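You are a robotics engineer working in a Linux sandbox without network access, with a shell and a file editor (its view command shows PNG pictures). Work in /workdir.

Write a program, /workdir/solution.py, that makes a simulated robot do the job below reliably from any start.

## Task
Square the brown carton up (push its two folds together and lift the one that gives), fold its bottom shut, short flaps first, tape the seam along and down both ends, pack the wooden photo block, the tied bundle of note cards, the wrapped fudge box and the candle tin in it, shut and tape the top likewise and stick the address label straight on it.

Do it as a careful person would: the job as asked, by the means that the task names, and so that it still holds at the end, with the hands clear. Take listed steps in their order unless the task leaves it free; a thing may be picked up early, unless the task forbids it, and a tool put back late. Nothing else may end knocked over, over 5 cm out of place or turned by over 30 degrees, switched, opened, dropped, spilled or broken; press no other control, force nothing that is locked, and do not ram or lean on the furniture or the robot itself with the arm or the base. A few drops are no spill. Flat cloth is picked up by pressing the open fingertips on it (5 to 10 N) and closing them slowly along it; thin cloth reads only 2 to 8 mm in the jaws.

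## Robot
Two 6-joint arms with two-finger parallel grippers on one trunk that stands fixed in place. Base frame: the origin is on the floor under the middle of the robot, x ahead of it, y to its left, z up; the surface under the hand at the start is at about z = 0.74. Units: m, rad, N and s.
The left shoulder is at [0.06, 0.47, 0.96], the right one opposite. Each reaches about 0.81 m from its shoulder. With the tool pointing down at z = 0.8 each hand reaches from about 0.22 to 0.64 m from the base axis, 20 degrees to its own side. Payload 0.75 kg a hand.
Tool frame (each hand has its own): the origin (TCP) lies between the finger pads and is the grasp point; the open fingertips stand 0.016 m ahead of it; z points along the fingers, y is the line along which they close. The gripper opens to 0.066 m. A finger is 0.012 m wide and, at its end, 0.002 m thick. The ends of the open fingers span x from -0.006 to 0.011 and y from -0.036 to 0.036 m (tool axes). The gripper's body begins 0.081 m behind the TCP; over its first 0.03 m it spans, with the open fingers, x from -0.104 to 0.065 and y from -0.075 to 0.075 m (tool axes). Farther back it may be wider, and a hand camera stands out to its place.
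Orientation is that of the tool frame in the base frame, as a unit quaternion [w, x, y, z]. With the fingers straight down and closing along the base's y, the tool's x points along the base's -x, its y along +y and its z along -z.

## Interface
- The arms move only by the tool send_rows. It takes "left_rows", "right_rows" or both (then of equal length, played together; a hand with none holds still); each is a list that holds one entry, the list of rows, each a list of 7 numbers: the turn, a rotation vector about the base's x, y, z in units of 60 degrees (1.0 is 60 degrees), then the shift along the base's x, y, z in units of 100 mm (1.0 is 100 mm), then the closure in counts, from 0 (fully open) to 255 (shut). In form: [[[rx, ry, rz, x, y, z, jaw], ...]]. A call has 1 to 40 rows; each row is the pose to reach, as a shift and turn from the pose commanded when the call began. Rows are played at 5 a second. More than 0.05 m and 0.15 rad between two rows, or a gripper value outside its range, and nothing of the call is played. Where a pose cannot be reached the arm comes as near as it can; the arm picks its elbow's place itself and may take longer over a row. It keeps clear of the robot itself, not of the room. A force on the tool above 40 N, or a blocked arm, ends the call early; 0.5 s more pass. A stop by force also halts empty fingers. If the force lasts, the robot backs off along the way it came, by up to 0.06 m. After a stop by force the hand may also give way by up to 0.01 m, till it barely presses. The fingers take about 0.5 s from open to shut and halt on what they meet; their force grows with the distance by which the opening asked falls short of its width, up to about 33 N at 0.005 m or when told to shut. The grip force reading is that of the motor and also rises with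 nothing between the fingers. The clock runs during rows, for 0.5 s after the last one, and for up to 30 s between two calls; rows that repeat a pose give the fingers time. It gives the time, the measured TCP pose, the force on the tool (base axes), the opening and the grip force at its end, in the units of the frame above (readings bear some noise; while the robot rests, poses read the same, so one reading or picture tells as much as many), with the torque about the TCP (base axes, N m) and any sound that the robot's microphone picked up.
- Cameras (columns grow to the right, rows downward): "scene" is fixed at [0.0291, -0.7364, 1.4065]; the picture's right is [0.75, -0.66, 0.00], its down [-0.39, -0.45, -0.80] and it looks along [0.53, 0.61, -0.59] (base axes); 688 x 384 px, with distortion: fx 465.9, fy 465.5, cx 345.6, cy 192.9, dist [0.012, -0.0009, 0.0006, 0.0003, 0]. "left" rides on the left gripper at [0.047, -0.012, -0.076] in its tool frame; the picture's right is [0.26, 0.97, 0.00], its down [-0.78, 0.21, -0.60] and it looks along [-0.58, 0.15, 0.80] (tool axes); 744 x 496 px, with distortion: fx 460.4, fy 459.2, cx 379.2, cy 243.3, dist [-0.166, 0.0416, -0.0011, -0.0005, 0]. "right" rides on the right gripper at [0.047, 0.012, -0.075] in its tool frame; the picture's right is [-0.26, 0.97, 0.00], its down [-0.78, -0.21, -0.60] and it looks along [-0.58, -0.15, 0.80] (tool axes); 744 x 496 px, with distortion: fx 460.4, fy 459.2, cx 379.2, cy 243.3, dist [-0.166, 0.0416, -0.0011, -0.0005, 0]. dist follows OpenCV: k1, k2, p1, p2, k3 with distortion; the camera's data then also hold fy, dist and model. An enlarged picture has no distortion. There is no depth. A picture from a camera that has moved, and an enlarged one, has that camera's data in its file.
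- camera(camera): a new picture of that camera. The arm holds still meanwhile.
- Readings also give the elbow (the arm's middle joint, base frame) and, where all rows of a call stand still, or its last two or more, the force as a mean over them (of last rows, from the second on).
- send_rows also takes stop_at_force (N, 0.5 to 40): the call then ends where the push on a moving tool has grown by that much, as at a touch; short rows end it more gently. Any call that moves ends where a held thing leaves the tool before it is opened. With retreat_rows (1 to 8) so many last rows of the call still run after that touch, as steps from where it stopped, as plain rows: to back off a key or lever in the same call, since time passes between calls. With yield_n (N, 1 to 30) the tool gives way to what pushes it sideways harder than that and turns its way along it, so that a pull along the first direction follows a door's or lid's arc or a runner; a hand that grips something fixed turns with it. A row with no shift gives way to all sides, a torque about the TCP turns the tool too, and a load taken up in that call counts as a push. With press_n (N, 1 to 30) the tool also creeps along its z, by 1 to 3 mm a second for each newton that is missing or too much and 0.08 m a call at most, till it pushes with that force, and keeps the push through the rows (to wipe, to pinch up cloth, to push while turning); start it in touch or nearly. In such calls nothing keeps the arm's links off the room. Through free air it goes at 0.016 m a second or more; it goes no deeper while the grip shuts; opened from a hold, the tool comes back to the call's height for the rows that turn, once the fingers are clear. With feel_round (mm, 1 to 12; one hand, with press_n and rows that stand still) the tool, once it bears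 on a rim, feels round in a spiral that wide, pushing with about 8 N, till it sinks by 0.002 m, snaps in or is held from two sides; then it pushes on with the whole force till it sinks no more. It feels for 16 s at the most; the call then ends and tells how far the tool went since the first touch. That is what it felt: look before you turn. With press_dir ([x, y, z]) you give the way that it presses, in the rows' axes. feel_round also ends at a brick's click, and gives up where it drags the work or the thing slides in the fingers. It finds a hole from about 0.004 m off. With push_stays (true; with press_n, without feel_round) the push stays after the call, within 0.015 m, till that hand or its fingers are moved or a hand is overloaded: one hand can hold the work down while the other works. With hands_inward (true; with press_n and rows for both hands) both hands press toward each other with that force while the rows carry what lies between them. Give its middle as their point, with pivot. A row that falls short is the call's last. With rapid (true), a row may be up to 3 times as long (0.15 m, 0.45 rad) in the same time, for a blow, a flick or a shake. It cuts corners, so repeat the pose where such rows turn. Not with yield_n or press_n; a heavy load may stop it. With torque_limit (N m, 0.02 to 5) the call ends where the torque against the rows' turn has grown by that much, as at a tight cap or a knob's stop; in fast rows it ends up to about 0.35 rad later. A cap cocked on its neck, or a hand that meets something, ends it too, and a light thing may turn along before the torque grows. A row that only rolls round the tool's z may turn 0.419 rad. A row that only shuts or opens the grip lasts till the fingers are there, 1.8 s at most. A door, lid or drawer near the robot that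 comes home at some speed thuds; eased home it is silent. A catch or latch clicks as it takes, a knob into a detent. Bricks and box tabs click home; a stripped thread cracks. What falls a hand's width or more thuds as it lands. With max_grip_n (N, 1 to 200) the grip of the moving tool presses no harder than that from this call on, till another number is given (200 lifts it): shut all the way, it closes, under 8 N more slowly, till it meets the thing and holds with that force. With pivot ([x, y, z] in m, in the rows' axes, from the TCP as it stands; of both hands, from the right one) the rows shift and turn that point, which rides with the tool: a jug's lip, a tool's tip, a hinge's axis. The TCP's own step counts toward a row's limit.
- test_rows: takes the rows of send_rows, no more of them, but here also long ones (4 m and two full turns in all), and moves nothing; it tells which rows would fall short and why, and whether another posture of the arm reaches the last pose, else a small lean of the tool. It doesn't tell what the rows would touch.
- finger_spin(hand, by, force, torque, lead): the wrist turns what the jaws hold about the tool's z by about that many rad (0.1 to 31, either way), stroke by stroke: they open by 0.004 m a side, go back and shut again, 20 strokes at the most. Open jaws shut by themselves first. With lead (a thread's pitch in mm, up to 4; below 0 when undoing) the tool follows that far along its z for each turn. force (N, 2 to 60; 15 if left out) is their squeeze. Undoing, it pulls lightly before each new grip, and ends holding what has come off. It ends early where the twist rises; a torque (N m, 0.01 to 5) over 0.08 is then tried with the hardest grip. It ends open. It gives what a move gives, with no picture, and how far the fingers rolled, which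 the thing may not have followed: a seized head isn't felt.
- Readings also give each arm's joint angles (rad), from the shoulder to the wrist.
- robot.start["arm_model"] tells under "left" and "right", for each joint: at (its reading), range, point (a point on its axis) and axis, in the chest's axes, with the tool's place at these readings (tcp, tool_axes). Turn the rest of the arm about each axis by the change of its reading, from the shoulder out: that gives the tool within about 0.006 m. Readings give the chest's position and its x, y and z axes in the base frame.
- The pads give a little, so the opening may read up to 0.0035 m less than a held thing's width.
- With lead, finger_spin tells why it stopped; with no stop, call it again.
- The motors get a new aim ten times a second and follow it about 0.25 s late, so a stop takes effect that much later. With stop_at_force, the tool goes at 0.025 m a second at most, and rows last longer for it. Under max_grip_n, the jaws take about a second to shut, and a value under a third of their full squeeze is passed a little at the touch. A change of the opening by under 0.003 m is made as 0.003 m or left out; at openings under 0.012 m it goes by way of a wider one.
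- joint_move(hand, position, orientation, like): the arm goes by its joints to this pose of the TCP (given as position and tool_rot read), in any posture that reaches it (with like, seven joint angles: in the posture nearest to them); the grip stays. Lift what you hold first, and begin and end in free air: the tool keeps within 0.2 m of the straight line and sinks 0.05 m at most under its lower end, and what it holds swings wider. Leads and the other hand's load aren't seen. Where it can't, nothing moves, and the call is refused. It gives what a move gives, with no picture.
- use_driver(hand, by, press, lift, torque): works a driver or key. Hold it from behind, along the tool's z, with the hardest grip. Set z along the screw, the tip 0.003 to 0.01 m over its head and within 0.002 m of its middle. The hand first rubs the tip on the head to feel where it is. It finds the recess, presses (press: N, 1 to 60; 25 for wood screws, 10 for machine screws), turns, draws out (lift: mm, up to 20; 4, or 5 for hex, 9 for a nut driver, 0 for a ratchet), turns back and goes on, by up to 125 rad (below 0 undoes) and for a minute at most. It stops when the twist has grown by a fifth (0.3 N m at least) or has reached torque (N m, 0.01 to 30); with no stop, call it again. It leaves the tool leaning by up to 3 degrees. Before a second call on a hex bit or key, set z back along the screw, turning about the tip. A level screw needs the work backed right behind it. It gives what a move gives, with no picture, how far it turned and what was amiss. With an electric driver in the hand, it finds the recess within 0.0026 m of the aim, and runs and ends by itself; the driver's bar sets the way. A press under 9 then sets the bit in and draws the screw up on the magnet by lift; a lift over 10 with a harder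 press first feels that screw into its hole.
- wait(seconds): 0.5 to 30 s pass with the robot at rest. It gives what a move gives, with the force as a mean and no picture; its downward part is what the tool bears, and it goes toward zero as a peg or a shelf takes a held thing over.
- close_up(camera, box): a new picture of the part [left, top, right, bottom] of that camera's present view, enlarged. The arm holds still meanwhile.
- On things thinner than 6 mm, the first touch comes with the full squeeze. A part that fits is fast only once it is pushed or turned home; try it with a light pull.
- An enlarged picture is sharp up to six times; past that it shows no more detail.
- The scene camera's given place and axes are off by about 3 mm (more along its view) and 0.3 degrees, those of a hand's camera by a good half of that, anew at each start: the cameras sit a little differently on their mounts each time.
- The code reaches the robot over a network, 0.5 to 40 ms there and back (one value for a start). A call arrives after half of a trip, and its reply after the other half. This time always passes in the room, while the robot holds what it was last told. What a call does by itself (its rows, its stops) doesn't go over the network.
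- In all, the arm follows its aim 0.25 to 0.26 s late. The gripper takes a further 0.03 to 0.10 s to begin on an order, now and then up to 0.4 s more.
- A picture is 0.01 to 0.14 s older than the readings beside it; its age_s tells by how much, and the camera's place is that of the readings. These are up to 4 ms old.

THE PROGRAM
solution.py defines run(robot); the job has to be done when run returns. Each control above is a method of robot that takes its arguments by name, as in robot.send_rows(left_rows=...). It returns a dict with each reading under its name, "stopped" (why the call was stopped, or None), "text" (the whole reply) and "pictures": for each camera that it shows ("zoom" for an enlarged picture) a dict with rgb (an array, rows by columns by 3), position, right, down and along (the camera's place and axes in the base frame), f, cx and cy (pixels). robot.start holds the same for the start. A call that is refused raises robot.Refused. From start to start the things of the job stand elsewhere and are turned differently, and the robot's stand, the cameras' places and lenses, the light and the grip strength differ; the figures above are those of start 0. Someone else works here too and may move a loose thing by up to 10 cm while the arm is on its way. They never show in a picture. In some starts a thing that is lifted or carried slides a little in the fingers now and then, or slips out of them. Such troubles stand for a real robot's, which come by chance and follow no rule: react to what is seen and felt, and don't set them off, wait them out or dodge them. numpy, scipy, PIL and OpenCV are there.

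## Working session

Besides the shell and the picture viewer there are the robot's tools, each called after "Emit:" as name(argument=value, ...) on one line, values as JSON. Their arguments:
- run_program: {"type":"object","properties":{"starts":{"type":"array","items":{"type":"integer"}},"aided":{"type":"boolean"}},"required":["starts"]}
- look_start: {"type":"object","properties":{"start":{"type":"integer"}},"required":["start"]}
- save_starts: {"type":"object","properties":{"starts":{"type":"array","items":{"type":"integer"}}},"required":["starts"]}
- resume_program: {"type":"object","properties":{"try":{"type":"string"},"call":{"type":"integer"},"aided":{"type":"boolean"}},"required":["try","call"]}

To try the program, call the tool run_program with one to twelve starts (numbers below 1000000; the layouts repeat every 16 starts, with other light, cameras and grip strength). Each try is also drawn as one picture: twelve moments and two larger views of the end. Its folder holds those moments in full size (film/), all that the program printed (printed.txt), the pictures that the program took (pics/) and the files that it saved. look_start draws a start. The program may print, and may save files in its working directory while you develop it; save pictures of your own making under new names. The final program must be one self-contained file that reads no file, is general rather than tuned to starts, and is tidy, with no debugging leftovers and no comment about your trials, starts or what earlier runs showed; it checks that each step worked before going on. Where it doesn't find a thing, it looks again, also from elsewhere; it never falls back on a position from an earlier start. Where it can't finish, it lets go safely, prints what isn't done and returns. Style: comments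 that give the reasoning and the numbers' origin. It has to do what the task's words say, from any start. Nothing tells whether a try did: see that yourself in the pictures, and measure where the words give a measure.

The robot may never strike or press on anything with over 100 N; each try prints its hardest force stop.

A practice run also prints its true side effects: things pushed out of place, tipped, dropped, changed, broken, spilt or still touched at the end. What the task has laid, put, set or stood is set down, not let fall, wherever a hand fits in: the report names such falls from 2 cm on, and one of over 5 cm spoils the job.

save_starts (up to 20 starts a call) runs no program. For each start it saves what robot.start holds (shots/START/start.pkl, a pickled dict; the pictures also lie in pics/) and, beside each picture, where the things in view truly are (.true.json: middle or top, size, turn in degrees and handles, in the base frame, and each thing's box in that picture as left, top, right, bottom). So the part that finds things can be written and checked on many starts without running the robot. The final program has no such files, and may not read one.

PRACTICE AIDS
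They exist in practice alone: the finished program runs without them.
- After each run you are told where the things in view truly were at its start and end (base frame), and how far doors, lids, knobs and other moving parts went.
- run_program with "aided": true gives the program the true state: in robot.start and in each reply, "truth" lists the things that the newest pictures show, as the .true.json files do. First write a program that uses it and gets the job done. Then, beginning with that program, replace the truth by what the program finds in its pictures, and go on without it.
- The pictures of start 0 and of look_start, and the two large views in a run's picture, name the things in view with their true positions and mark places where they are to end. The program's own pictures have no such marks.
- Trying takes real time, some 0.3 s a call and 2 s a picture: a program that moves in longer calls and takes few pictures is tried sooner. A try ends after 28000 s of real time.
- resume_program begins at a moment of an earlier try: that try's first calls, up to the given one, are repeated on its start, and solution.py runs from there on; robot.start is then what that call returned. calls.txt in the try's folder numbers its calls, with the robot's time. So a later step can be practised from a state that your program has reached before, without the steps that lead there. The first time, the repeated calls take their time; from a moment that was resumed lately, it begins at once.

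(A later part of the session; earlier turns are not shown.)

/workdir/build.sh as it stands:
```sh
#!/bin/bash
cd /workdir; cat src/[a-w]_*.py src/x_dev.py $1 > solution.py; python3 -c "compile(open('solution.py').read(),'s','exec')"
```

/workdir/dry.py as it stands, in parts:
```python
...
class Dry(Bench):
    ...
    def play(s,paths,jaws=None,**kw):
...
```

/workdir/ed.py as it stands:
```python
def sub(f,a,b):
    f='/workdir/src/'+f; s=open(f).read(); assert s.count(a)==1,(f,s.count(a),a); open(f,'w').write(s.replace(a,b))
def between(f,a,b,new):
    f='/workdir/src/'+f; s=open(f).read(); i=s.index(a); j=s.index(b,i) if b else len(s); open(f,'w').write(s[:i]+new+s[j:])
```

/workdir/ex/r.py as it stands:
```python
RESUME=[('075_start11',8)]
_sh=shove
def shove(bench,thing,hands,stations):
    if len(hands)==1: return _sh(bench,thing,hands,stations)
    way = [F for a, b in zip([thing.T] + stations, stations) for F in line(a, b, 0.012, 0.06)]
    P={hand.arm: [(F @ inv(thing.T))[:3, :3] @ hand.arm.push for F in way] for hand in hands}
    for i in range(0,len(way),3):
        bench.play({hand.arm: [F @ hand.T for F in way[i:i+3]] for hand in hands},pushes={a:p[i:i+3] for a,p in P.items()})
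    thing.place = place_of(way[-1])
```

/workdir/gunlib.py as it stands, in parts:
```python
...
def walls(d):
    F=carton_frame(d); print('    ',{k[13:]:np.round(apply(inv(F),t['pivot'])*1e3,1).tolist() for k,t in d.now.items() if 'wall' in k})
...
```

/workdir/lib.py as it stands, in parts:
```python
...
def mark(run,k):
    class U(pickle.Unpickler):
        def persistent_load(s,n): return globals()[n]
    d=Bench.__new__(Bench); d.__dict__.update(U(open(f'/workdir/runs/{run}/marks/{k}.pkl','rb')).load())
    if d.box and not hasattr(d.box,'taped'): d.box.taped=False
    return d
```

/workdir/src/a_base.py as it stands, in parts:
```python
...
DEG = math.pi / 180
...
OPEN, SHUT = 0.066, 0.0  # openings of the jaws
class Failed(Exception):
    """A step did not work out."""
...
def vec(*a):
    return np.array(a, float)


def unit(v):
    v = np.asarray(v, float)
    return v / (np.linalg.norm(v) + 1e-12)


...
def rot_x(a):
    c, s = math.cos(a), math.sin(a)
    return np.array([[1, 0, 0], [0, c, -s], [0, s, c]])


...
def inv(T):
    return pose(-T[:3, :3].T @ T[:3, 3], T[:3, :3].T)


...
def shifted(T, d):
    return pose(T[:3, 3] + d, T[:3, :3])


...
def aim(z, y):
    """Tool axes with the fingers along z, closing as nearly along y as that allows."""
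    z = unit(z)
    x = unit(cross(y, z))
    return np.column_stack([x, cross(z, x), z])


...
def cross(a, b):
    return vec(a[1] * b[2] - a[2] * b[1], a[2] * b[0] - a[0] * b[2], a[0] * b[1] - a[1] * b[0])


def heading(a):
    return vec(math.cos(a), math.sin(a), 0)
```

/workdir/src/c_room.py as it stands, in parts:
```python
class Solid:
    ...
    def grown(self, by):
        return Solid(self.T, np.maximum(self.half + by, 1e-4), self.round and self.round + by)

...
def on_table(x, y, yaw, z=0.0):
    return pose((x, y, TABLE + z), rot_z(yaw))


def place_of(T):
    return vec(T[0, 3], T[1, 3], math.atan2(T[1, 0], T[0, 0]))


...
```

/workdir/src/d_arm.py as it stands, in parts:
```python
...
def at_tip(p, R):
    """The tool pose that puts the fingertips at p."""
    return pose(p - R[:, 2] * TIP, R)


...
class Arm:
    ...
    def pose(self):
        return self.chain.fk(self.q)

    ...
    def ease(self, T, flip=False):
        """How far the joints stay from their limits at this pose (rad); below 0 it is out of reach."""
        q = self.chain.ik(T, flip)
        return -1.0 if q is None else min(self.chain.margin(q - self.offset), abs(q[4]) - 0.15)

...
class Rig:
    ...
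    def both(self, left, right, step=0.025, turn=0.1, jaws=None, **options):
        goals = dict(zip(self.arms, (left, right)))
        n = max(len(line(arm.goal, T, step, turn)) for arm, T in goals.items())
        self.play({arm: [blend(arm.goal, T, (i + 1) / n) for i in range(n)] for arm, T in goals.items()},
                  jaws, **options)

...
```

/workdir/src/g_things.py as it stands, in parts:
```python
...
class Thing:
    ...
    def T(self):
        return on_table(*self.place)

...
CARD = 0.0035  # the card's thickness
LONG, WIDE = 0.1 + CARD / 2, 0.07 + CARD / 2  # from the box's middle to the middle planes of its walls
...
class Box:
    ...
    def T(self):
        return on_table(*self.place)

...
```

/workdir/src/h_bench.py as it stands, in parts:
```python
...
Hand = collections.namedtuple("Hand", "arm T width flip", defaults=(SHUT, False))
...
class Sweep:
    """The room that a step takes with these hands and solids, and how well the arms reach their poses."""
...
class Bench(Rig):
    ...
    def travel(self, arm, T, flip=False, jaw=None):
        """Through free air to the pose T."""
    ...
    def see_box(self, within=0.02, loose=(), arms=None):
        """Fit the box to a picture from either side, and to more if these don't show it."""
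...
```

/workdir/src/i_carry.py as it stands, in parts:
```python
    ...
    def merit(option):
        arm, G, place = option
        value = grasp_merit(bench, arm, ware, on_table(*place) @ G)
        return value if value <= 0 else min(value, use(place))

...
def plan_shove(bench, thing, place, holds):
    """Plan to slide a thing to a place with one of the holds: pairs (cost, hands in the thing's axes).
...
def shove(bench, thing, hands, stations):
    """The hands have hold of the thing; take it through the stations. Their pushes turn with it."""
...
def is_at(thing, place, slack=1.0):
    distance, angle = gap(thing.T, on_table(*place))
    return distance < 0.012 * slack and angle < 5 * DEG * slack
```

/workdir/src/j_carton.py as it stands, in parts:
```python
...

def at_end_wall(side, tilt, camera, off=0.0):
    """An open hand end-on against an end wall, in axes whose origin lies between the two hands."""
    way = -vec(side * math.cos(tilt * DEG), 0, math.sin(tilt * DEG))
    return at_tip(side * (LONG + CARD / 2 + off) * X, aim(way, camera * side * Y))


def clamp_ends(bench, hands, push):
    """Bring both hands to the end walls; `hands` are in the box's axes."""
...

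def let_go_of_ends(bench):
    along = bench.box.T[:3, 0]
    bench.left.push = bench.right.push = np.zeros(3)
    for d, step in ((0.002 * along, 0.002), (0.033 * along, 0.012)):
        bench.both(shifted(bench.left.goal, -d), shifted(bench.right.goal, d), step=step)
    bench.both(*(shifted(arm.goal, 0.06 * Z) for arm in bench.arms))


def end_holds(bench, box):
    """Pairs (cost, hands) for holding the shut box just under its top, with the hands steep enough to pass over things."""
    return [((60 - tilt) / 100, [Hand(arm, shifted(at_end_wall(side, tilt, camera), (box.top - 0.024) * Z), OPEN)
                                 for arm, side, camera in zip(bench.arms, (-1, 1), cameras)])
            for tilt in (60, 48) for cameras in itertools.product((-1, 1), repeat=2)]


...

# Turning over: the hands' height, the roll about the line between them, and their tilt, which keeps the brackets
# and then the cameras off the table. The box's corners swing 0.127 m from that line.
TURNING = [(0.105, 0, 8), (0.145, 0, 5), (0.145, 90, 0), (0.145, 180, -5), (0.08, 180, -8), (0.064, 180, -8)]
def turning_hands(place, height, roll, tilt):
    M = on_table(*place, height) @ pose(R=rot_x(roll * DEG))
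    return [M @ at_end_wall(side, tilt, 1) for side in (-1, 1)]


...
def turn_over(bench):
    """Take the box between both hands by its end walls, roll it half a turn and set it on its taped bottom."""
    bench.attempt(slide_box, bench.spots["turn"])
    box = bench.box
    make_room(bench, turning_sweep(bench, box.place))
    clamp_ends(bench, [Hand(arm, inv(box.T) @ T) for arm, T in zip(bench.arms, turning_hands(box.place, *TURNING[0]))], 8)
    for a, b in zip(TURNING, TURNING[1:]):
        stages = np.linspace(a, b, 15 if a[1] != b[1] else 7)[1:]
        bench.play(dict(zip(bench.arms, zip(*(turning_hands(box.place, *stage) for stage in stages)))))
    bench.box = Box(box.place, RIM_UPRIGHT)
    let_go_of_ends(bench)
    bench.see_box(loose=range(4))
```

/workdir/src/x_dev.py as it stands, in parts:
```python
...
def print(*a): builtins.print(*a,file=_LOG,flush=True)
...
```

```bash
cd /workdir; export OMP_NUM_THREADS=1; python - <<'E'
from ed import *
between('j_carton.py','def at_end_wall(','# Turning over: the hands','''def clamp(bench, hands, out, push):
    """Close in on the box from opposite sides, the right hand from the direction `out`. All is in the box's axes."""
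    B = bench.box.T
    for hand, side in zip(hands, (-1, 1)):
        bench.travel(hand.arm, B @ shifted(hand.T, 0.035 * side * out + 0.04 * Z), jaw=OPEN)
    for off, step in ((0.03, 0.025), (0.004, 0.01)):
        bench.both(*(B @ shifted(hand.T, off * side * out) for hand, side in zip(hands, (-1, 1))), step=step)
    bench.left.push, bench.right.push = push * B[:3, :3] @ out, -push * B[:3, :3] @ out
    bench.both(*(B @ hand.T for hand in hands), step=0.002)


def unclamp(bench):
    out = unit(bench.left.push)
    bench.left.push = bench.right.push = np.zeros(3)
    for d, step in ((0.002 * out, 0.002), (0.033 * out, 0.012)):
        bench.both(shifted(bench.left.goal, -d), shifted(bench.right.goal, d), step=step)
    bench.both(*(shifted(arm.goal, 0.06 * Z) for arm in bench.arms))


def at_corner(box, out, tilt, camera):
    """An open hand that straddles an upright edge of the shut box, with a fingertip on either wall."""
    edge = np.sign(out) * vec(LONG + CARD / 2, WIDE + CARD / 2, 0) + (box.top - 0.024) * Z
    way = -out * math.cos(tilt * DEG) - Z * math.sin(tilt * DEG)
    return at_tip(edge - (OPEN / 2 - 0.005) * out, aim(way, camera * cross(Z, out)))


def corner_holds(bench, box):
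    """Pairs (cost, hands) that cage the box by opposite corners; the fingers' backs have no grip on card."""
    return [(abs(60 - tilt) / 100, [Hand(arm, at_corner(box, side * heading(diagonal), tilt, camera), OPEN)
                                    for arm, side, camera in zip(bench.arms, (-1, 1), cameras)])
            for diagonal in (-45 * DEG, 45 * DEG) for tilt in (60, 48, 68) for cameras in itertools.product((-1, 1), repeat=2)]


def slide_box(bench, place):
    """Slide the shut box between both hands."""
    box = bench.box
    if not is_at(box, place):
        hands, stations = plan_shove(bench, box, place, corner_holds(bench, box))
        clamp(bench, hands, -unit(hands[1].T[:3, 2] * (X + Y)), 3)
        shove(bench, box, hands, stations)
        unclamp(bench)
        bench.see_box()
    if not is_at(box, place):
        raise Failed("the box doesn't follow the hands")


''')
sub('j_carton.py','''    M = on_table(*place, height) @ pose(R=rot_x(roll * DEG))
    return [M @ at_end_wall(side, tilt, 1) for side in (-1, 1)]''','''    """Both hands, open, with the fingertips end-on against the end walls."""
    M = on_table(*place, height) @ pose(R=rot_x(roll * DEG))
    return [M @ at_tip(side * (LONG + CARD / 2) * X, aim(-vec(side * math.cos(tilt * DEG), 0, math.sin(tilt * DEG)), side * Y))
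            for side in (-1, 1)]''')
sub('j_carton.py','''    clamp_ends(bench, [Hand(arm, inv(box.T) @ T) for arm, T in zip(bench.arms, turning_hands(box.place, *TURNING[0]))], 8)''','''    clamp(bench, [Hand(arm, inv(box.T) @ T) for arm, T in zip(bench.arms, turning_hands(box.place, *TURNING[0]))], X, 8)''')
sub('j_carton.py','    let_go_of_ends(bench)\n','    unclamp(bench)\n')
sub('m_label.py','end_holds','corner_holds')
E
grep -n "end_holds\|clamp_ends\|let_go_of_ends\|at_end_wall" src/*.py dry.py; cat dry.py; python - <<'E'
from lib import *
for run in ['075_start11','065_start9','065_start8']:
    d=mark(run,8); box=d.box
    make_room=lambda *a:None
    t=time.time()
    hands,st=plan_shove(d,box,d.spots['turn'],corner_holds(d,box))
    print(run,[np.round(h.T[:3,[0,2]].T,2).tolist() for h in hands],[place_of(s) for s in st],time.time()-t)
E
```

```text
# kinematic dry run over the stored layouts
from lib import *
import traceback,builtins
db=pickle.load(open('/workdir/db.pkl','rb'))
def where():
    f=sys._getframe(); names=[]
    while f:
        if '/src/' in f.f_code.co_filename and f.f_code.co_filename[-11:] not in('rc/d_arm.py',): names.append(f'{f.f_code.co_name}:{f.f_lineno}')
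        f=f.f_back
    return '<'.join([n for n in names if not n.startswith(('attempt','<'))][:3])
class Dry(Bench):
    verbose=False; calls=0; rows=0; pics=0; moves=0
    def call(s,name,**kw): s.calls+=1; s.heard='snap'; return {}
    def picture(s,arm,subject): s.pics+=1; return None
    def settle(s,*a,**k): pass
    def feel(s,arm,way,most=0): s.shift(arm,Z*(TABLE-min(apply(arm.goal,finger_skin(arm.jaw))[:,2])))
    def jump(s,arm,q): arm.flip=q[4]<0; arm.command(arm.chain.fk(q)); arm.q_read=arm.q_goal-arm.offset
    def hold(s,*a): s.moves+=1; Bench.hold(s,*a)
    def recover(s,why): print('   RETRY',why); Bench.recover(s,why)
    def play(s,paths,jaws=None,**kw):
        n=max(len(p) for p in paths.values()); s.calls+=1; s.rows+=n; worst={}
        def note(k,v,lim,x=''):
            if v<lim and v<worst.get(k,(9,))[0]: worst[k]=(v,x)
        for a,j in (jaws or {}).items():
            if a.thing is None:
                a.width=j
                if j==SHUT and 'max_grip_n' in kw:
                    ys=np.arange(-a.jaw/2,a.jaw/2,0.0005); P=apply(a.goal,np.c_[0*ys,ys,0*ys+0.008]); inside=np.min([q.distance(P) for q in s.solids(s.wares+[s.box])+(put(s.gun.parts,s.gun.T) if s.gun.place is not None else [])],axis=0)<0
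                    a.width=inside.sum()*0.0005
            a.jaw=j
        for i in range(n):
            for a,p in paths.items():
                q0=a.q_goal; a.command(p[min(i,len(p)-1)]); q=a.q_goal; a.q_read=q-a.offset
                note(a.side+' jump',-np.abs(q-q0).max(),-0.4,np.round(q,2)); note(a.side+' ease',a.ease(a.goal,a.flip),0.04,np.round(q,2))
            for a in paths:
                P=a.skin(a.q,round(a.width,3)); w=where()
                note(a.side+' other arm',clearance(P,s.other(a).solids),0.008); note(a.side+' trunk',clearance(P,TRUNK),0.02); note(a.side+' backdrop',clearance(P,s.backdrop),0.008)
                if a.thing is not s.gun: note(a.side+' table',P[:,2].min()-TABLE,-0.004)
                if 'take_gun' not in w and 'return_gun' not in w: note(a.side+' gun',clearance(P,s.solids([s.gun])),0.008)
                if 'take_label' not in w: note(a.side+' feeder',clearance(P,s.solids([s.label])),0.006)
                for t in s.wares:
                    if t.place is not None and np.linalg.norm(t.place[:2]-a.tip[:2])>0.02: note(a.side+' '+t.name,clearance(P,t.solids),0.003)
                if s.box and 'shove' not in w and 'turn_over' not in w:
                    Q=apply(a.goal,np.r_[HAND_SKIN,finger_skin(round(a.width,3),0.03)]); note(a.side+' box',clearance(Q,s.box.solids[:4] if 'flaps' in w or 'tape_seam' in w else s.box.solids),0.003)
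        for k,(v,x) in worst.items():
            if (k,where()) not in s.said: s.said.add((k,where())); print(f'   {k} {v:.3f} {x} @{where()}')
Thing.check=lambda s,*a,**k:True; Box.find=lambda s,*a,**k:True
def make(n,seed=None):
    b=Dry(FakeRobot(pickle.load(open(f'/workdir/shots/{n}/start.pkl','rb')))); L=db[n]; b.said=set(); rng=np.random.default_rng(n if seed is None else seed)
    for a in b.arms:
        a.offset=rng.normal(0,1,6)*ARM_SPREAD[:6]; a.rest(); a.command(PARK[a.side]); a.q_read=a.q_goal-a.offset
    for t in b.wares+[b.flat,b.gun,b.label]:
        t.place=L[t.name].copy()
        if seed is not None: t.place+=rng.normal(0,1,3)*(0.003,0.003,0.02)
    b.wares[3].place[2]=0
    import lib
    vals=[L['front'],L['edge'],L['back']]; lib.straight_edge=lambda *a:(vals.pop(0),1); find_things(b,None,None)
    return b
def draw(b,title):
    im=np.full((220,400,3),255,np.uint8); S=340; px=lambda p:(int((0.43-p[1])*S),int((0.8-p[0])*S))
    cv2.rectangle(im,px((b.front,b.edge)),px((0.9,b.edge-1)),(200,200,200))
    for p in b.wanted[::2]: cv2.circle(im,px(p),0,(255,200,200))
    for t,col in [(w,(0,140,0)) for w in b.wares]+[(b.flat,(150,90,0)),(b.box,(150,90,0)),(b.gun,(255,0,0)),(b.label,(0,0,0))]:
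        for q in b.solids([t]): cv2.polylines(im,[cv2.convexHull(np.array([px(p) for p in q.skin(0.01)]))],True,col,1,cv2.LINE_AA)
    cv2.putText(im,title,(5,15),0,0.5,(0,0,0)); return im
def one(n,seed=None,upto=99):
    b=make(n,seed); t0=time.time(); print('layout',n,flush=True); ims=[]
    try:
        for k,act in enumerate([a for _,acts in STEPS for a in acts][1:upto]):
            act(b)
            if act is plan_spots: print('   ',{k:np.round(np.multiply(v,(1,1,1/DEG,1/DEG)[:len(v)]),3).tolist() for k,v in b.spots.items()})
            if act in(clear_table,square_up,turn_over,open_up): ims.append(draw(b,f'{n} {act.__name__}'))
    except Failed as e: print('   FAILED',e,[f'{f.name}:{f.lineno}' for f in traceback.extract_tb(e.__traceback__)][1:]); ims.append(draw(b,f'{n} FAILED'))
    print(f'    calls {b.calls} rows {b.rows} pics {b.pics} picks {b.moves} cpu {time.time()-t0:.0f}',flush=True)
    return (ims+[ims[-1]*0]*4)[:4]
if __name__=='__main__':
    ims=[]
    for a in sys.argv[1:]: ims+=one(int(a)%16,int(a) if int(a)>15 else None)
    tile(ims,4,f=os.environ.get('OUT','/workdir/v/m.png'))
075_start11 [[[-0.61, 0.61, -0.5], [0.35, -0.35, -0.87]], [[0.61, -0.61, -0.5], [-0.35, 0.35, -0.87]]] [array([ 0.39  , -0.02  , -1.5708])] 0.010018587112426758
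065_start9 [[[-0.61, 0.61, -0.5], [0.35, -0.35, -0.87]], [[0.61, -0.61, -0.5], [-0.35, 0.35, -0.87]]] [array([ 0.375 , -0.02  , -1.5708])] 0.015961170196533203Traceback (most recent call last):
  File "<stdin>", line 6, in <module>
  File "/workdir/src/i_carry.py", line 142, in plan_shove
    option = choose(options, lambda option: sweep(option).merit(fixtures, 0.015), f"moving the {thing.name}")
  File "/workdir/src/h_bench.py", line 54, in choose
    raise NoRoom(f"there is no room or reach for {what}")
lib.NoRoom: there is no room or reach for moving the box
```

```bash
cd /workdir; export OMP_NUM_THREADS=1; python - <<'E'
from lib import *
d=mark('065_start8',8); box=d.box
print(box.state,d.spots,d.gun.place,d.label.place)
fixtures = [solid.grown(-0.004) for solid in d.fixtures()]
for c,hands in corner_holds(d,box)[:24:2]:
    for F in (box.T,on_table(*d.spots['turn'])):
        print(c,[round(h.arm.ease(F@h.T),2) for h in hands],round(Sweep([h._replace(T=F@h.T) for h in hands]).merit(fixtures,0.015),2),end=' | ')
    print()
E
tail -5 runs/065_start8/out.txt
```

```text
[ 0.4068 -0.0599 -0.8134  1.5174  1.5464  1.5429  1.4432  1.5003] {'flat': (np.float64(0.4240000000000001), np.float64(-0.17999999999999988), -1.5707963267948966, -1.3089969389957472), 'work': array([ 0.39  , -0.06  , -0.8727]), 'turn': array([ 0.405 , -0.1   , -1.5708]), 'pack': array([ 0.405 , -0.27  , -0.8727])} [ 0.6933 -0.5727  0.2051] [ 0.6056  0.1833 -0.0929]
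0.0 [np.float64(0.68), np.float64(0.7)] 1.0 | 0.0 [-1.0, np.float64(0.23)] -6.67 | 
0.0 [np.float64(0.68), np.float64(0.7)] 1.0 | 0.0 [-1.0, np.float64(0.23)] -6.67 | 
0.12 [np.float64(0.57), np.float64(0.67)] 1.0 | 0.12 [-1.0, np.float64(-0.11)] -6.67 | 
0.12 [np.float64(0.57), np.float64(0.67)] 1.0 | 0.12 [-1.0, np.float64(-0.11)] -6.67 | 
0.08 [np.float64(0.7), np.float64(0.77)] 1.0 | 0.08 [-1.0, np.float64(0.44)] -6.67 | 
0.08 [np.float64(0.7), np.float64(0.77)] 1.0 | 0.08 [-1.0, np.float64(0.44)] -6.67 | 
0.0 [np.float64(0.55), -1.0] -6.67 | 0.0 [np.float64(0.49), np.float64(0.55)] 1.0 | 
0.0 [np.float64(0.55), -1.0] -6.67 | 0.0 [np.float64(0.41), np.float64(0.55)] 1.0 | 
0.12 [np.float64(0.55), -1.0] -6.67 | 0.12 [np.float64(0.21), np.float64(0.47)] 1.0 | 
0.12 [np.float64(0.55), -1.0] -6.67 | 0.12 [np.float64(0.21), np.float64(0.47)] 1.0 | 
0.08 [np.float64(0.53), -1.0] -6.67 | 0.08 [np.float64(0.68), np.float64(0.6)] 1.0 | 
0.08 [np.float64(0.53), -1.0] -6.67 | 0.08 [np.float64(0.3), np.float64(0.6)] 1.0 | 
[363]   saw box [ 0.475 -0.101] [-87.  87.  88.  86.  66.  73.] sup 0.72 err [ 5.6 -1.7] 0.4 | bb=90 fb=90 lb=90 lw=87 rb=90 @find<see_box<slide_box
[363] RETRY: the box doesn't follow the hands
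[378]   NOT box [ 0.444 -0.099] [-94.  91.  89.  85.  64.  81.] sup 0.23 err [-21.1  -1.2] -7.2 | bb=90 fb=90 lb=90 lw=87 rb=90 @find<see_box<slide_box
[380]   saw box [ 0.471 -0.1  ] [-86.  87.  88.  86.  64.  72.] sup 0.74 err [ 5.7 -2. ] 0.5 | bb=90 fb=90 lb=90 lw=87 rb=90 @find<see_box<slide_box
[380] FAILED Failed("the box doesn't follow the hands") ['turn_over:1943', 'attempt:1401', 'slide_box:1919']
```

```bash
cd /workdir; export OMP_NUM_THREADS=1; python - <<'E'
from ed import *
between('j_carton.py','def at_corner(','def slide_box(','''def at_corner(box, out, tilt, camera):
    """An open hand that straddles an upright edge of the shut box from the direction `out`, a fingertip on either wall."""
    between = np.sign(out) * (vec(LONG, WIDE, 0) + CARD / 2 - OPEN / 2 * np.abs(out[[1, 0, 2]]))
    way = -out * math.cos(tilt * DEG) - Z * math.sin(tilt * DEG)
    return at_tip(between + 0.005 * out + (box.top - 0.024) * Z, aim(way, camera * cross(Z, out)))


def corner_holds(bench, box):
    """Pairs (cost, hands) that cage the box by opposite corners, for a finger's back finds no grip on card."""
    return [(abs(60 - tilt) / 100 + (45 - abs(angle)) / 100,
             [Hand(arm, at_corner(box, side * heading(angle * DEG), tilt, camera), OPEN)
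              for arm, side, camera in zip(bench.arms, (-1, 1), cameras)])
            for angle in (-45, -30, 30, 45) for tilt in (50, 60, 72) for cameras in itertools.product((-1, 1), repeat=2)]


''')
E
python - <<'E'
from lib import *
for run in ['075_start11','065_start9','065_start8']:
    d=mark(run,8); box=d.box
    make_room=lambda *a:None
    t=time.time()
    hands,st=plan_shove(d,box,d.spots['turn'],corner_holds(d,box))
    print(run,[np.round(h.T[:3,[0,2]].T,2).tolist() for h in hands],[place_of(s) for s in st],time.time()-t,[round(h.arm.ease(F@h.T),2) for h in hands for F in (box.T,st[-1])])
E
cat src/k_tape.py; cat dall.sh
```

```text
075_start11 [[[-0.61, 0.61, -0.5], [0.35, -0.35, -0.87]], [[0.61, -0.61, -0.5], [-0.35, 0.35, -0.87]]] [array([ 0.39  , -0.02  , -1.5708])] 0.017133712768554688 [np.float64(0.66), np.float64(0.35), np.float64(0.66), np.float64(0.29)]
065_start9 [[[-0.61, 0.61, -0.5], [0.35, -0.35, -0.87]], [[0.61, -0.61, -0.5], [-0.35, 0.35, -0.87]]] [array([ 0.375 , -0.02  , -1.5708])] 0.024151325225830078 [np.float64(0.6), np.float64(0.41), np.float64(0.6), np.float64(0.29)]
065_start8 [[[-0.66, 0.38, -0.64], [0.56, -0.32, -0.77]], [[0.66, -0.38, -0.64], [-0.56, 0.32, -0.77]]] [array([ 0.405 , -0.1   , -1.5708])] 0.8448209762573242 [np.float64(0.33), np.float64(0.22), np.float64(0.76), np.float64(0.16)]


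ROLLER = vec(0, 0, GUN_AXIS)
GUN_GRIP = at_tip(vec(-0.185, 0.031, GUN_AXIS - 0.017), aim(-Z, -Y))  # on the handle, as near the roll as there is room
GUN_LOAD = 0.6
HANDLE = 0.022

# The roller's way in the box's axes: x, height over the top, the gun's slant, and the face that it presses on. Its
# radius is 0.012 m. A stop is given twice where a face is first met. On the far wall the slant keeps the blade off the
# tape; it bites at about -42 degrees, and with the roller any lower the roll would meet the box's edge before that.
FACES = {None: 0 * X, "near": -X, "top": -Z, "far": X}
UP_AND_HALFWAY = [(0.14, -0.055, 25, None), (0.1155, -0.055, 25, "near"), (0.1155, -0.055, 25, "near"),
                  (0.1155, -0.03, 25, "near"), (0.1155, -0.002, 25, "near"), (0.116, 0.022, 25, None),
                  (0.095, 0.022, 20, None), (0.095, 0.012, 20, "top"), (0.095, 0.012, 20, "top"),
                  (0.06, 0.012, 10, "top"), (0.03, 0.012, 3, "top")]
ACROSS_AND_DOWN = [(-0.01, 0.012, -12, "top"), (-0.05, 0.012, -31, "top"), (-0.094, 0.012, -55, "top"),
                   (-0.124, 0.013, -58, None), (-0.124, -0.004, -58, None), (-0.1155, -0.004, -58, "far"),
                   (-0.1155, -0.004, -58, "far"), (-0.1155, -0.028, -58, "far"), (-0.1155, -0.053, -56, "far")]
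CUTTING = [(-0.1155, z, slant, "far") for z in (-0.051, -0.042) for slant in range(-50, -29, 4)]
AWAY = [(-0.14, -0.05, -38, None), (-0.16, 0.04, -15, None), (-0.05, 0.09, 0, None)]
ROLLER_PUSH = 6  # the tape takes from about 4 N on
READY = (0.2, -0.04, 0)


def gun_at(box, x, z, slant, *_):
    """The gun's pose with its roller over the seam's line. At no slant the handle points straight up."""
    u = -vec(math.sin(slant * DEG), 0, math.cos(slant * DEG))
    return box.T @ pose((x, 0, box.top + z), np.column_stack([u, cross(-Y, u), -Y])) @ pose(-ROLLER)


def holding_seam(box, z):
    """The left hand's open fingers press both long flaps down, at the end that is taped last."""
    return box.T @ hand_at((-0.06, 0, box.top + z), -20, 0, Y)


def holding_margin(box, x, z):
    """The left hand presses beside the tape's track, leaning out of the gun's way."""
    return box.T @ hand_at((x, 0.057, box.top + z), -15, 40, vec(-1, -0.3, 0))


def gun_sweep(bench, poses):
    return Sweep((Hand(bench.right, G @ GUN_GRIP, HANDLE, True) for G in poses),
                 (part.moved(G) for G in poses for part in bench.gun.parts))


def taping_sweep(bench, box):
    holds = [holding_seam(box, 0), holding_seam(box, 0.07), holding_margin(box, -0.04, 0), holding_margin(box, -0.13, 0.05)]
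    return Sweep(Hand(bench.left, T, OPEN) for T in holds) + gun_sweep(
        bench, [gun_at(box, *stop) for stop in [READY] + UP_AND_HALFWAY[::2] + ACROSS_AND_DOWN[::2] + CUTTING[5:6] + AWAY])


def raising(lying, ready, x, y, roll):
    """The gun's poses from lying to hanging ready; x, y is where the grip is while the gun is tipped up.

    Held level, it would twist in the fingers, so its nose stays on the table until it hangs steeply. It is first
    swung to point left, and the hand rolls a little, as that is the way which the wrist's range allows.
    """
    grip, yaw, poses = apply(lying, GUN_GRIP[:3, 3]), place_of(lying)[2], []
    for s in np.linspace(0, 1, 25):
        up = max(0, (s - 0.3) / 0.7)
        R = (rot_z(np.interp(s, (0, 0.3, 1), (yaw, 0.45 * yaw + 55 * DEG, 100 * DEG))) @ rot_y(up * 63 * DEG) @
             rot_x(-roll * DEG * max(0, 1 - 2 * up)))
        p = grip + vec(x - grip[0], y - grip[1], 0) * min(1, 2 * s) - R @ GUN_GRIP[:3, 3]
        if up:
            p[2] = TABLE - 0.008 * R[2, 0]
        poses.append(pose(p, R))
    a, b = apply(poses[-1], GUN_GRIP[:3, 3]), apply(ready, GUN_GRIP[:3, 3])
    turn = math.atan2(ready[1, 2], ready[0, 2]) % (2 * math.pi) - 100 * DEG
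    for s in np.linspace(0, 1, 25)[1:]:
        R = rot_z(100 * DEG + turn * s) @ rot_y((63 + 27 * min(1, 2 * s)) * DEG)
        poses.append(pose(a + (b - a) * s + 0.04 * math.sin(math.pi * s) * Z - R @ GUN_GRIP[:3, 3], R))
    return poses


def plan_raising(bench, box):
    arm, ready = bench.right, gun_at(box, *READY)
    solids = [solid.grown(-0.005) for solid in bench.fixtures(bench.gun)] + box.solids

    def merit(option):
        poses = raising(bench.gun.T, ready, *option)
        first = arm.chain.ik(poses[0] @ GUN_GRIP, True)
        # The forearm's roll starts near its limit, which has to be the one that it then turns away from.
        return -1 if first is None or first[3] < 0 else gun_sweep(bench, poses[:8] + poses[8::3]).merit(solids, ease=0.06)

    options = [(abs(x - 0.42) + abs(y + 0.48) + roll / 50, (x, y, roll))
               for x in (0.38, 0.42) for y in (-0.48, -0.52, -0.57) for roll in (5, 7.5, 10, 13, 16)]
    return choose(options, merit, "raising the tape gun")


def take_gun(bench):
    gun, arm, box = bench.gun, bench.right, bench.box
    bench.confirm(gun, bench.view([arm], gun, apply(gun.T, (-0.14, 0.04, 0.03)), vec(-0.15, 0, 1), 0.33))
    way = raising(gun.T, gun_at(box, *READY), *plan_raising(bench, box))
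    make_room(bench, gun_sweep(bench, way[::2]))
    T = way[0] @ GUN_GRIP
    bench.travel(arm, shifted(T, 0.07 * Z), flip=True, jaw=OPEN)
    bench.settle(arm)
    bench.go(arm, T, step=0.012)
    if arm.lag[2] < 0.006:
        bench.grip(arm, SHUT, max_grip_n=200)
    if abs(arm.width - HANDLE) > 0.005:
        bench.grip(arm, OPEN)
        bench.shift(arm, 0.08 * Z)
        raise Failed("the fingers miss the tape gun's handle")
    bench.hold(arm, gun, GUN_GRIP, 0)
    bench.gun_way = way
    move_gun(bench, range(1, len(way)))


def move_gun(bench, stations):
    """Along a part of the gun's way. The hand bears none of the weight at first, then some, then all."""
    arm = bench.right
    for share, group in itertools.groupby(stations, lambda k: (k >= 8) + (k >= 25)):
        arm.load = GUN_LOAD * share / 2
        bench.play({arm: [bench.gun_way[k] @ arm.grasp for k in group]})
        bench.check_grip(arm)


def return_gun(bench):
    """Lay the gun back where it was, by the way it came."""
    arm, way = bench.right, bench.gun_way
    bench.travel(arm, way[-1] @ arm.grasp, flip=True)
    move_gun(bench, range(len(way) - 2, -1, -1))
    bench.release(arm, OPEN)
    bench.shift(arm, 0.08 * Z, step=0.015)
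    bench.park(arm)


def roll_tape(bench, stops, misses):
    """`misses` tells for each face how far beyond its model the roller comes to rest; it is learnt on the way."""
    arm, box = bench.right, bench.box
    roller = arm.push_at = apply(inv(arm.grasp), ROLLER)
    for x, z, slant, face in stops:
        way = box.T[:3, :3] @ FACES[face]
        arm.push = ROLLER_PUSH * way
        bench.go(arm, shifted(gun_at(box, x, z, slant), misses[face] * way) @ arm.grasp, step=0.008)
        bench.check_grip(arm)
        beyond = (apply(arm.pose, roller) - apply(arm.goal, roller)) @ way
        misses[face] = np.clip(misses[face] + 0.8 * beyond, -0.008, 0.02)


def lay_tape(bench):
    """The left hand holds the flaps shut while the right one rolls tape up one end, along the seam and down the other."""
    left, box, misses = bench.left, bench.box, dict.fromkeys(FACES, 0.0)
    bench.see_box(arms=[left])
    bench.travel(left, holding_seam(box, 0.07), jaw=OPEN)
    left.push = -14 * Z
    bench.go(left, holding_seam(box, 0.002), step=0.006)
    box.flaps[:] = 90 * DEG
    roll_tape(bench, UP_AND_HALFWAY, misses)
    # The tape now keeps the flaps down. The left hand makes way, but still has to hold the box against the tape's pull.
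    left.push = np.zeros(3)
    bench.go(left, holding_seam(box, 0.03), shifted(holding_seam(box, 0.05), box.T[:3, :3] @ vec(-0.07, 0.03, 0)))
    bench.swing(left, holding_margin(box, -0.13, 0.05))
    bench.go(left, holding_margin(box, -0.04, 0.03), jaw=SHUT)
    left.push = -14 * Z
    bench.go(left, holding_margin(box, -0.04, 0.002), step=0.008)
    roll_tape(bench, ACROSS_AND_DOWN, misses)
    for stop in CUTTING:
        roll_tape(bench, [stop], misses)
        if "snap" in bench.heard:
            break
    roll_tape(bench, AWAY[:2], misses)
    left.push = np.zeros(3)
    bench.shift(left, box.T[:3, :3] @ vec(0, 0.04, 0.04))
    bench.park(left)
    roll_tape(bench, AWAY[2:], misses)
    box.taped = True


def check_tape(bench):
    """Tape has to show on both sides of the seam all along it, and down to 0.04 m under the top on both ends."""
    box = bench.box
    pictures = bench.see_box()
    parts = {"seam": patch(-0.09, 0.09, -0.006, 0.006, box.top, 10, 2)}
    for arm, side, name in zip(bench.arms, (-1, 1), ("far end", "near end")):
        parts[name] = vec(*[(side * (LONG + CARD / 2), y, box.top - z) for y in (-0.006, 0.006) for z in (0.015, 0.028, 0.04)])
        way = box.T[:3, :3] @ vec(1.3 * side, -0.3, 1)
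        pictures.append(bench.view([arm], box, apply(box.T, parts[name].mean(0)), way, 0.3))
    for name, points in parts.items():
        taped = False
        for picture in pictures:
            # The tape's colour is up to three times as deep as that of the card on either side; less where it glares.
            rows = apply(box.T, [points + y * Y for y in (0, -0.048, 0.048)])
            uv, seen = picture.pixels(rows)
            depth = np.linalg.norm(sample(picture.chroma, uv), axis=2)
            hidden = box.solids[0].grown(-0.001).hides(picture.eye, rows[0])
            taped = taped | (seen.all(0) & ~hidden & (depth[0] > 1.15 * depth[1:].max(0)))
        if taped.mean() < 0.8:
            raise Failed(f"the tape isn't on the {name}")


def tape_once(bench):
    make_room(bench, taping_sweep(bench, bench.box))
    bench.park(bench.left)
    bench.attempt(take_gun)
    lay_tape(bench)
    return_gun(bench)
    check_tape(bench)


def tape_seam(bench):
    bench.attempt(tape_once, tries=2)
#!/bin/bash
# dry run of many layouts in two processes
export OMP_NUM_THREADS=1 OPENBLAS_NUM_THREADS=1; cd /workdir
A=(); B=(); i=0; for n in "$@"; do if (( i%2 )); then B+=($n); else A+=($n); fi; i=$((i+1)); done
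OUT=v/a.png python3 dry.py ${A[@]} > v/a.txt 2>&1 &
OUT=v/b.png python3 dry.py ${B[@]} > v/b.txt 2>&1; wait; cat v/a.txt v/b.txt | grep -v "right box 0.00[0-3]  @pu" | cut -c1-220
```

```bash
cd /workdir; export OMP_NUM_THREADS=1; python - <<'E'
s=open('dry.py').read()
s=s.replace("Thing.check=lambda","import lib; lib.check_tape=lambda b:None\nThing.check=lambda")
s=s.replace("def play(s,paths,jaws=None,**kw):","def play(s,paths,jaws=None,pushes=None,**kw):")
open('dry.py','w').write(s)
E
echo "RESUME=[('075_start11',8)]" > ex/r.py; ./build.sh ex/r.py; (./dall.sh $(seq 0 15) > v/dry.txt 2>&1 &)
```

```text
(no output)
```

Emit:
resume_program(try="075_start11", call=295, aided=true)

```text
start 11: the program ran to its end; ended at 1773 s after 431 calls; force stops 0; side effects: parcel gun is still touched; picture: runs/077_start11/film.png
truly, at the start (base frame, m): brown carton middle [0.48, -0.063, 0.742], turned -69.0 degrees; wooden photo block middle [0.357, 0.183, 0.752], turned -88.0 degrees; brown carton inside top [0.441, -0.078, 0.813], turned -69.0 degrees; tied bundle of note cards middle [0.498, 0.123, 0.75], turned -100.0 degrees; wrapped fudge box middle [0.344, 0.267, 0.757], turned 54.0 degrees; candle tin middle [0.491, 0.306, 0.757], turned -110.0 degrees; address label middle [0.602, 0.214, 0.815], turned -98.0 degrees; brown carton left bottom flap middle [0.395, -0.064, 0.748], turned to 0.0 degrees (shut 90.0, open 0.0); brown carton front bottom flap middle [0.402, -0.093, 0.742], turned to 0.0 degrees (shut 90.0, open 0.0); brown carton left wall middle [0.469, -0.035, 0.748], turned to 2.0 degrees (shut 90.0, open 0.0); label feeder middle [0.628, 0.21, 0.777], turned -98.0 degrees; brown carton back bottom flap middle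 [0.452, -0.224, 0.751], turned to 0.0 degrees (shut 90.0, open 0.0); brown carton back wall middle [0.53, -0.194, 0.751], turned to 178.0 degrees (shut 90.0, open 0.0); brown carton left top flap middle [0.544, -0.007, 0.748], turned to 0.0 degrees (shut 90.0, open 0.0); brown carton front top flap middle [0.559, -0.034, 0.742], turned to 0.0 degrees (shut 90.0, open 0.0)
truly, at the end (base frame, m): brown carton middle [0.498, 0.15, 0.79], turned -72.0 degrees; wooden photo block middle [0.414, 0.198, 0.759], turned 110.0 degrees; brown carton inside top [0.43, 0.128, 0.748], turned -72.0 degrees; wrapped fudge box middle [0.463, 0.138, 0.76], turned 107.0 degrees; candle tin middle [0.395, 0.114, 0.761], turned 176.0 degrees; address label middle [0.602, 0.214, 0.815], turned -98.0 degrees; red tape gun middle [0.646, -0.166, 0.936], turned 88.0 degrees; carton leaflet middle [0.775, -0.106, 0.873], turned -91.0 degrees; brown carton right wall middle [0.462, 0.029, 0.79], turned to 88.0 degrees (shut 90.0, open 0.0); brown carton front top flap middle [0.529, 0.16, 0.855], turned to -62.2 degrees (shut 90.0, open 0.0); brown carton right top flap middle [0.45, 0.063, 0.831], turned to 95.6 degrees (shut 90.0, open 0.0); brown carton back top flap middle [0.334, 0.093, 0.856], turned to -59.6 degrees (shut 90.0, open 0.0); brown carton left top flap middle [0.411, 0.191, 0.846], turned to 71.2 degrees (shut 90.0, open 0.0); brown carton back wall middle [0.363, 0.102, 0.79], turned to 92.0 degrees (shut 90.0, open 0.0); brown carton left wall middle [0.399, 0.223, 0.79], turned to 88.0 degrees (shut 90.0, open 0.0); brown carton front bottom flap middle [0.464, 0.139, 0.742], turned to 89.9 degrees (shut 90.0, open 0.0)
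truly, parts that move: brown carton left bottom flap turns from 90 (shut) to 0 (open) degrees: 0 at the start, 0 to 90 on the way, 89.7 at the end; brown carton front bottom flap turns from 90 (shut) to 0 (open) degrees: 0 at the start, 0 to 90.3 on the way, 89.9 at the end; brown carton left wall turns from 90 (shut) to 0 (open) degrees: 2 at the start, 2 to 88.1 on the way, 88 at the end; brown carton back bottom flap turns from 90 (shut) to 0 (open) degrees: 0 at the start, 0 to 90.3 on the way, 89.9 at the end; brown carton back wall turns from 90 (shut) to 0 (open) degrees: 178 at the start, 92 to 178 on the way, 92 at the end; brown carton left top flap turns from 90 (shut) to 0 (open) degrees: 0 at the start, 0 to 148.3 on the way, 71.2 at the end; brown carton front top flap turns from 90 (shut) to 0 (open) degrees: 0 at the start, -107.2 to 0.9 on the way, -62.2 at the end; brown carton right wall turns from 90 (shut) to 0 (open) degrees: 88 at the start, 88 to 88.1 on the way, 88 at the end
```

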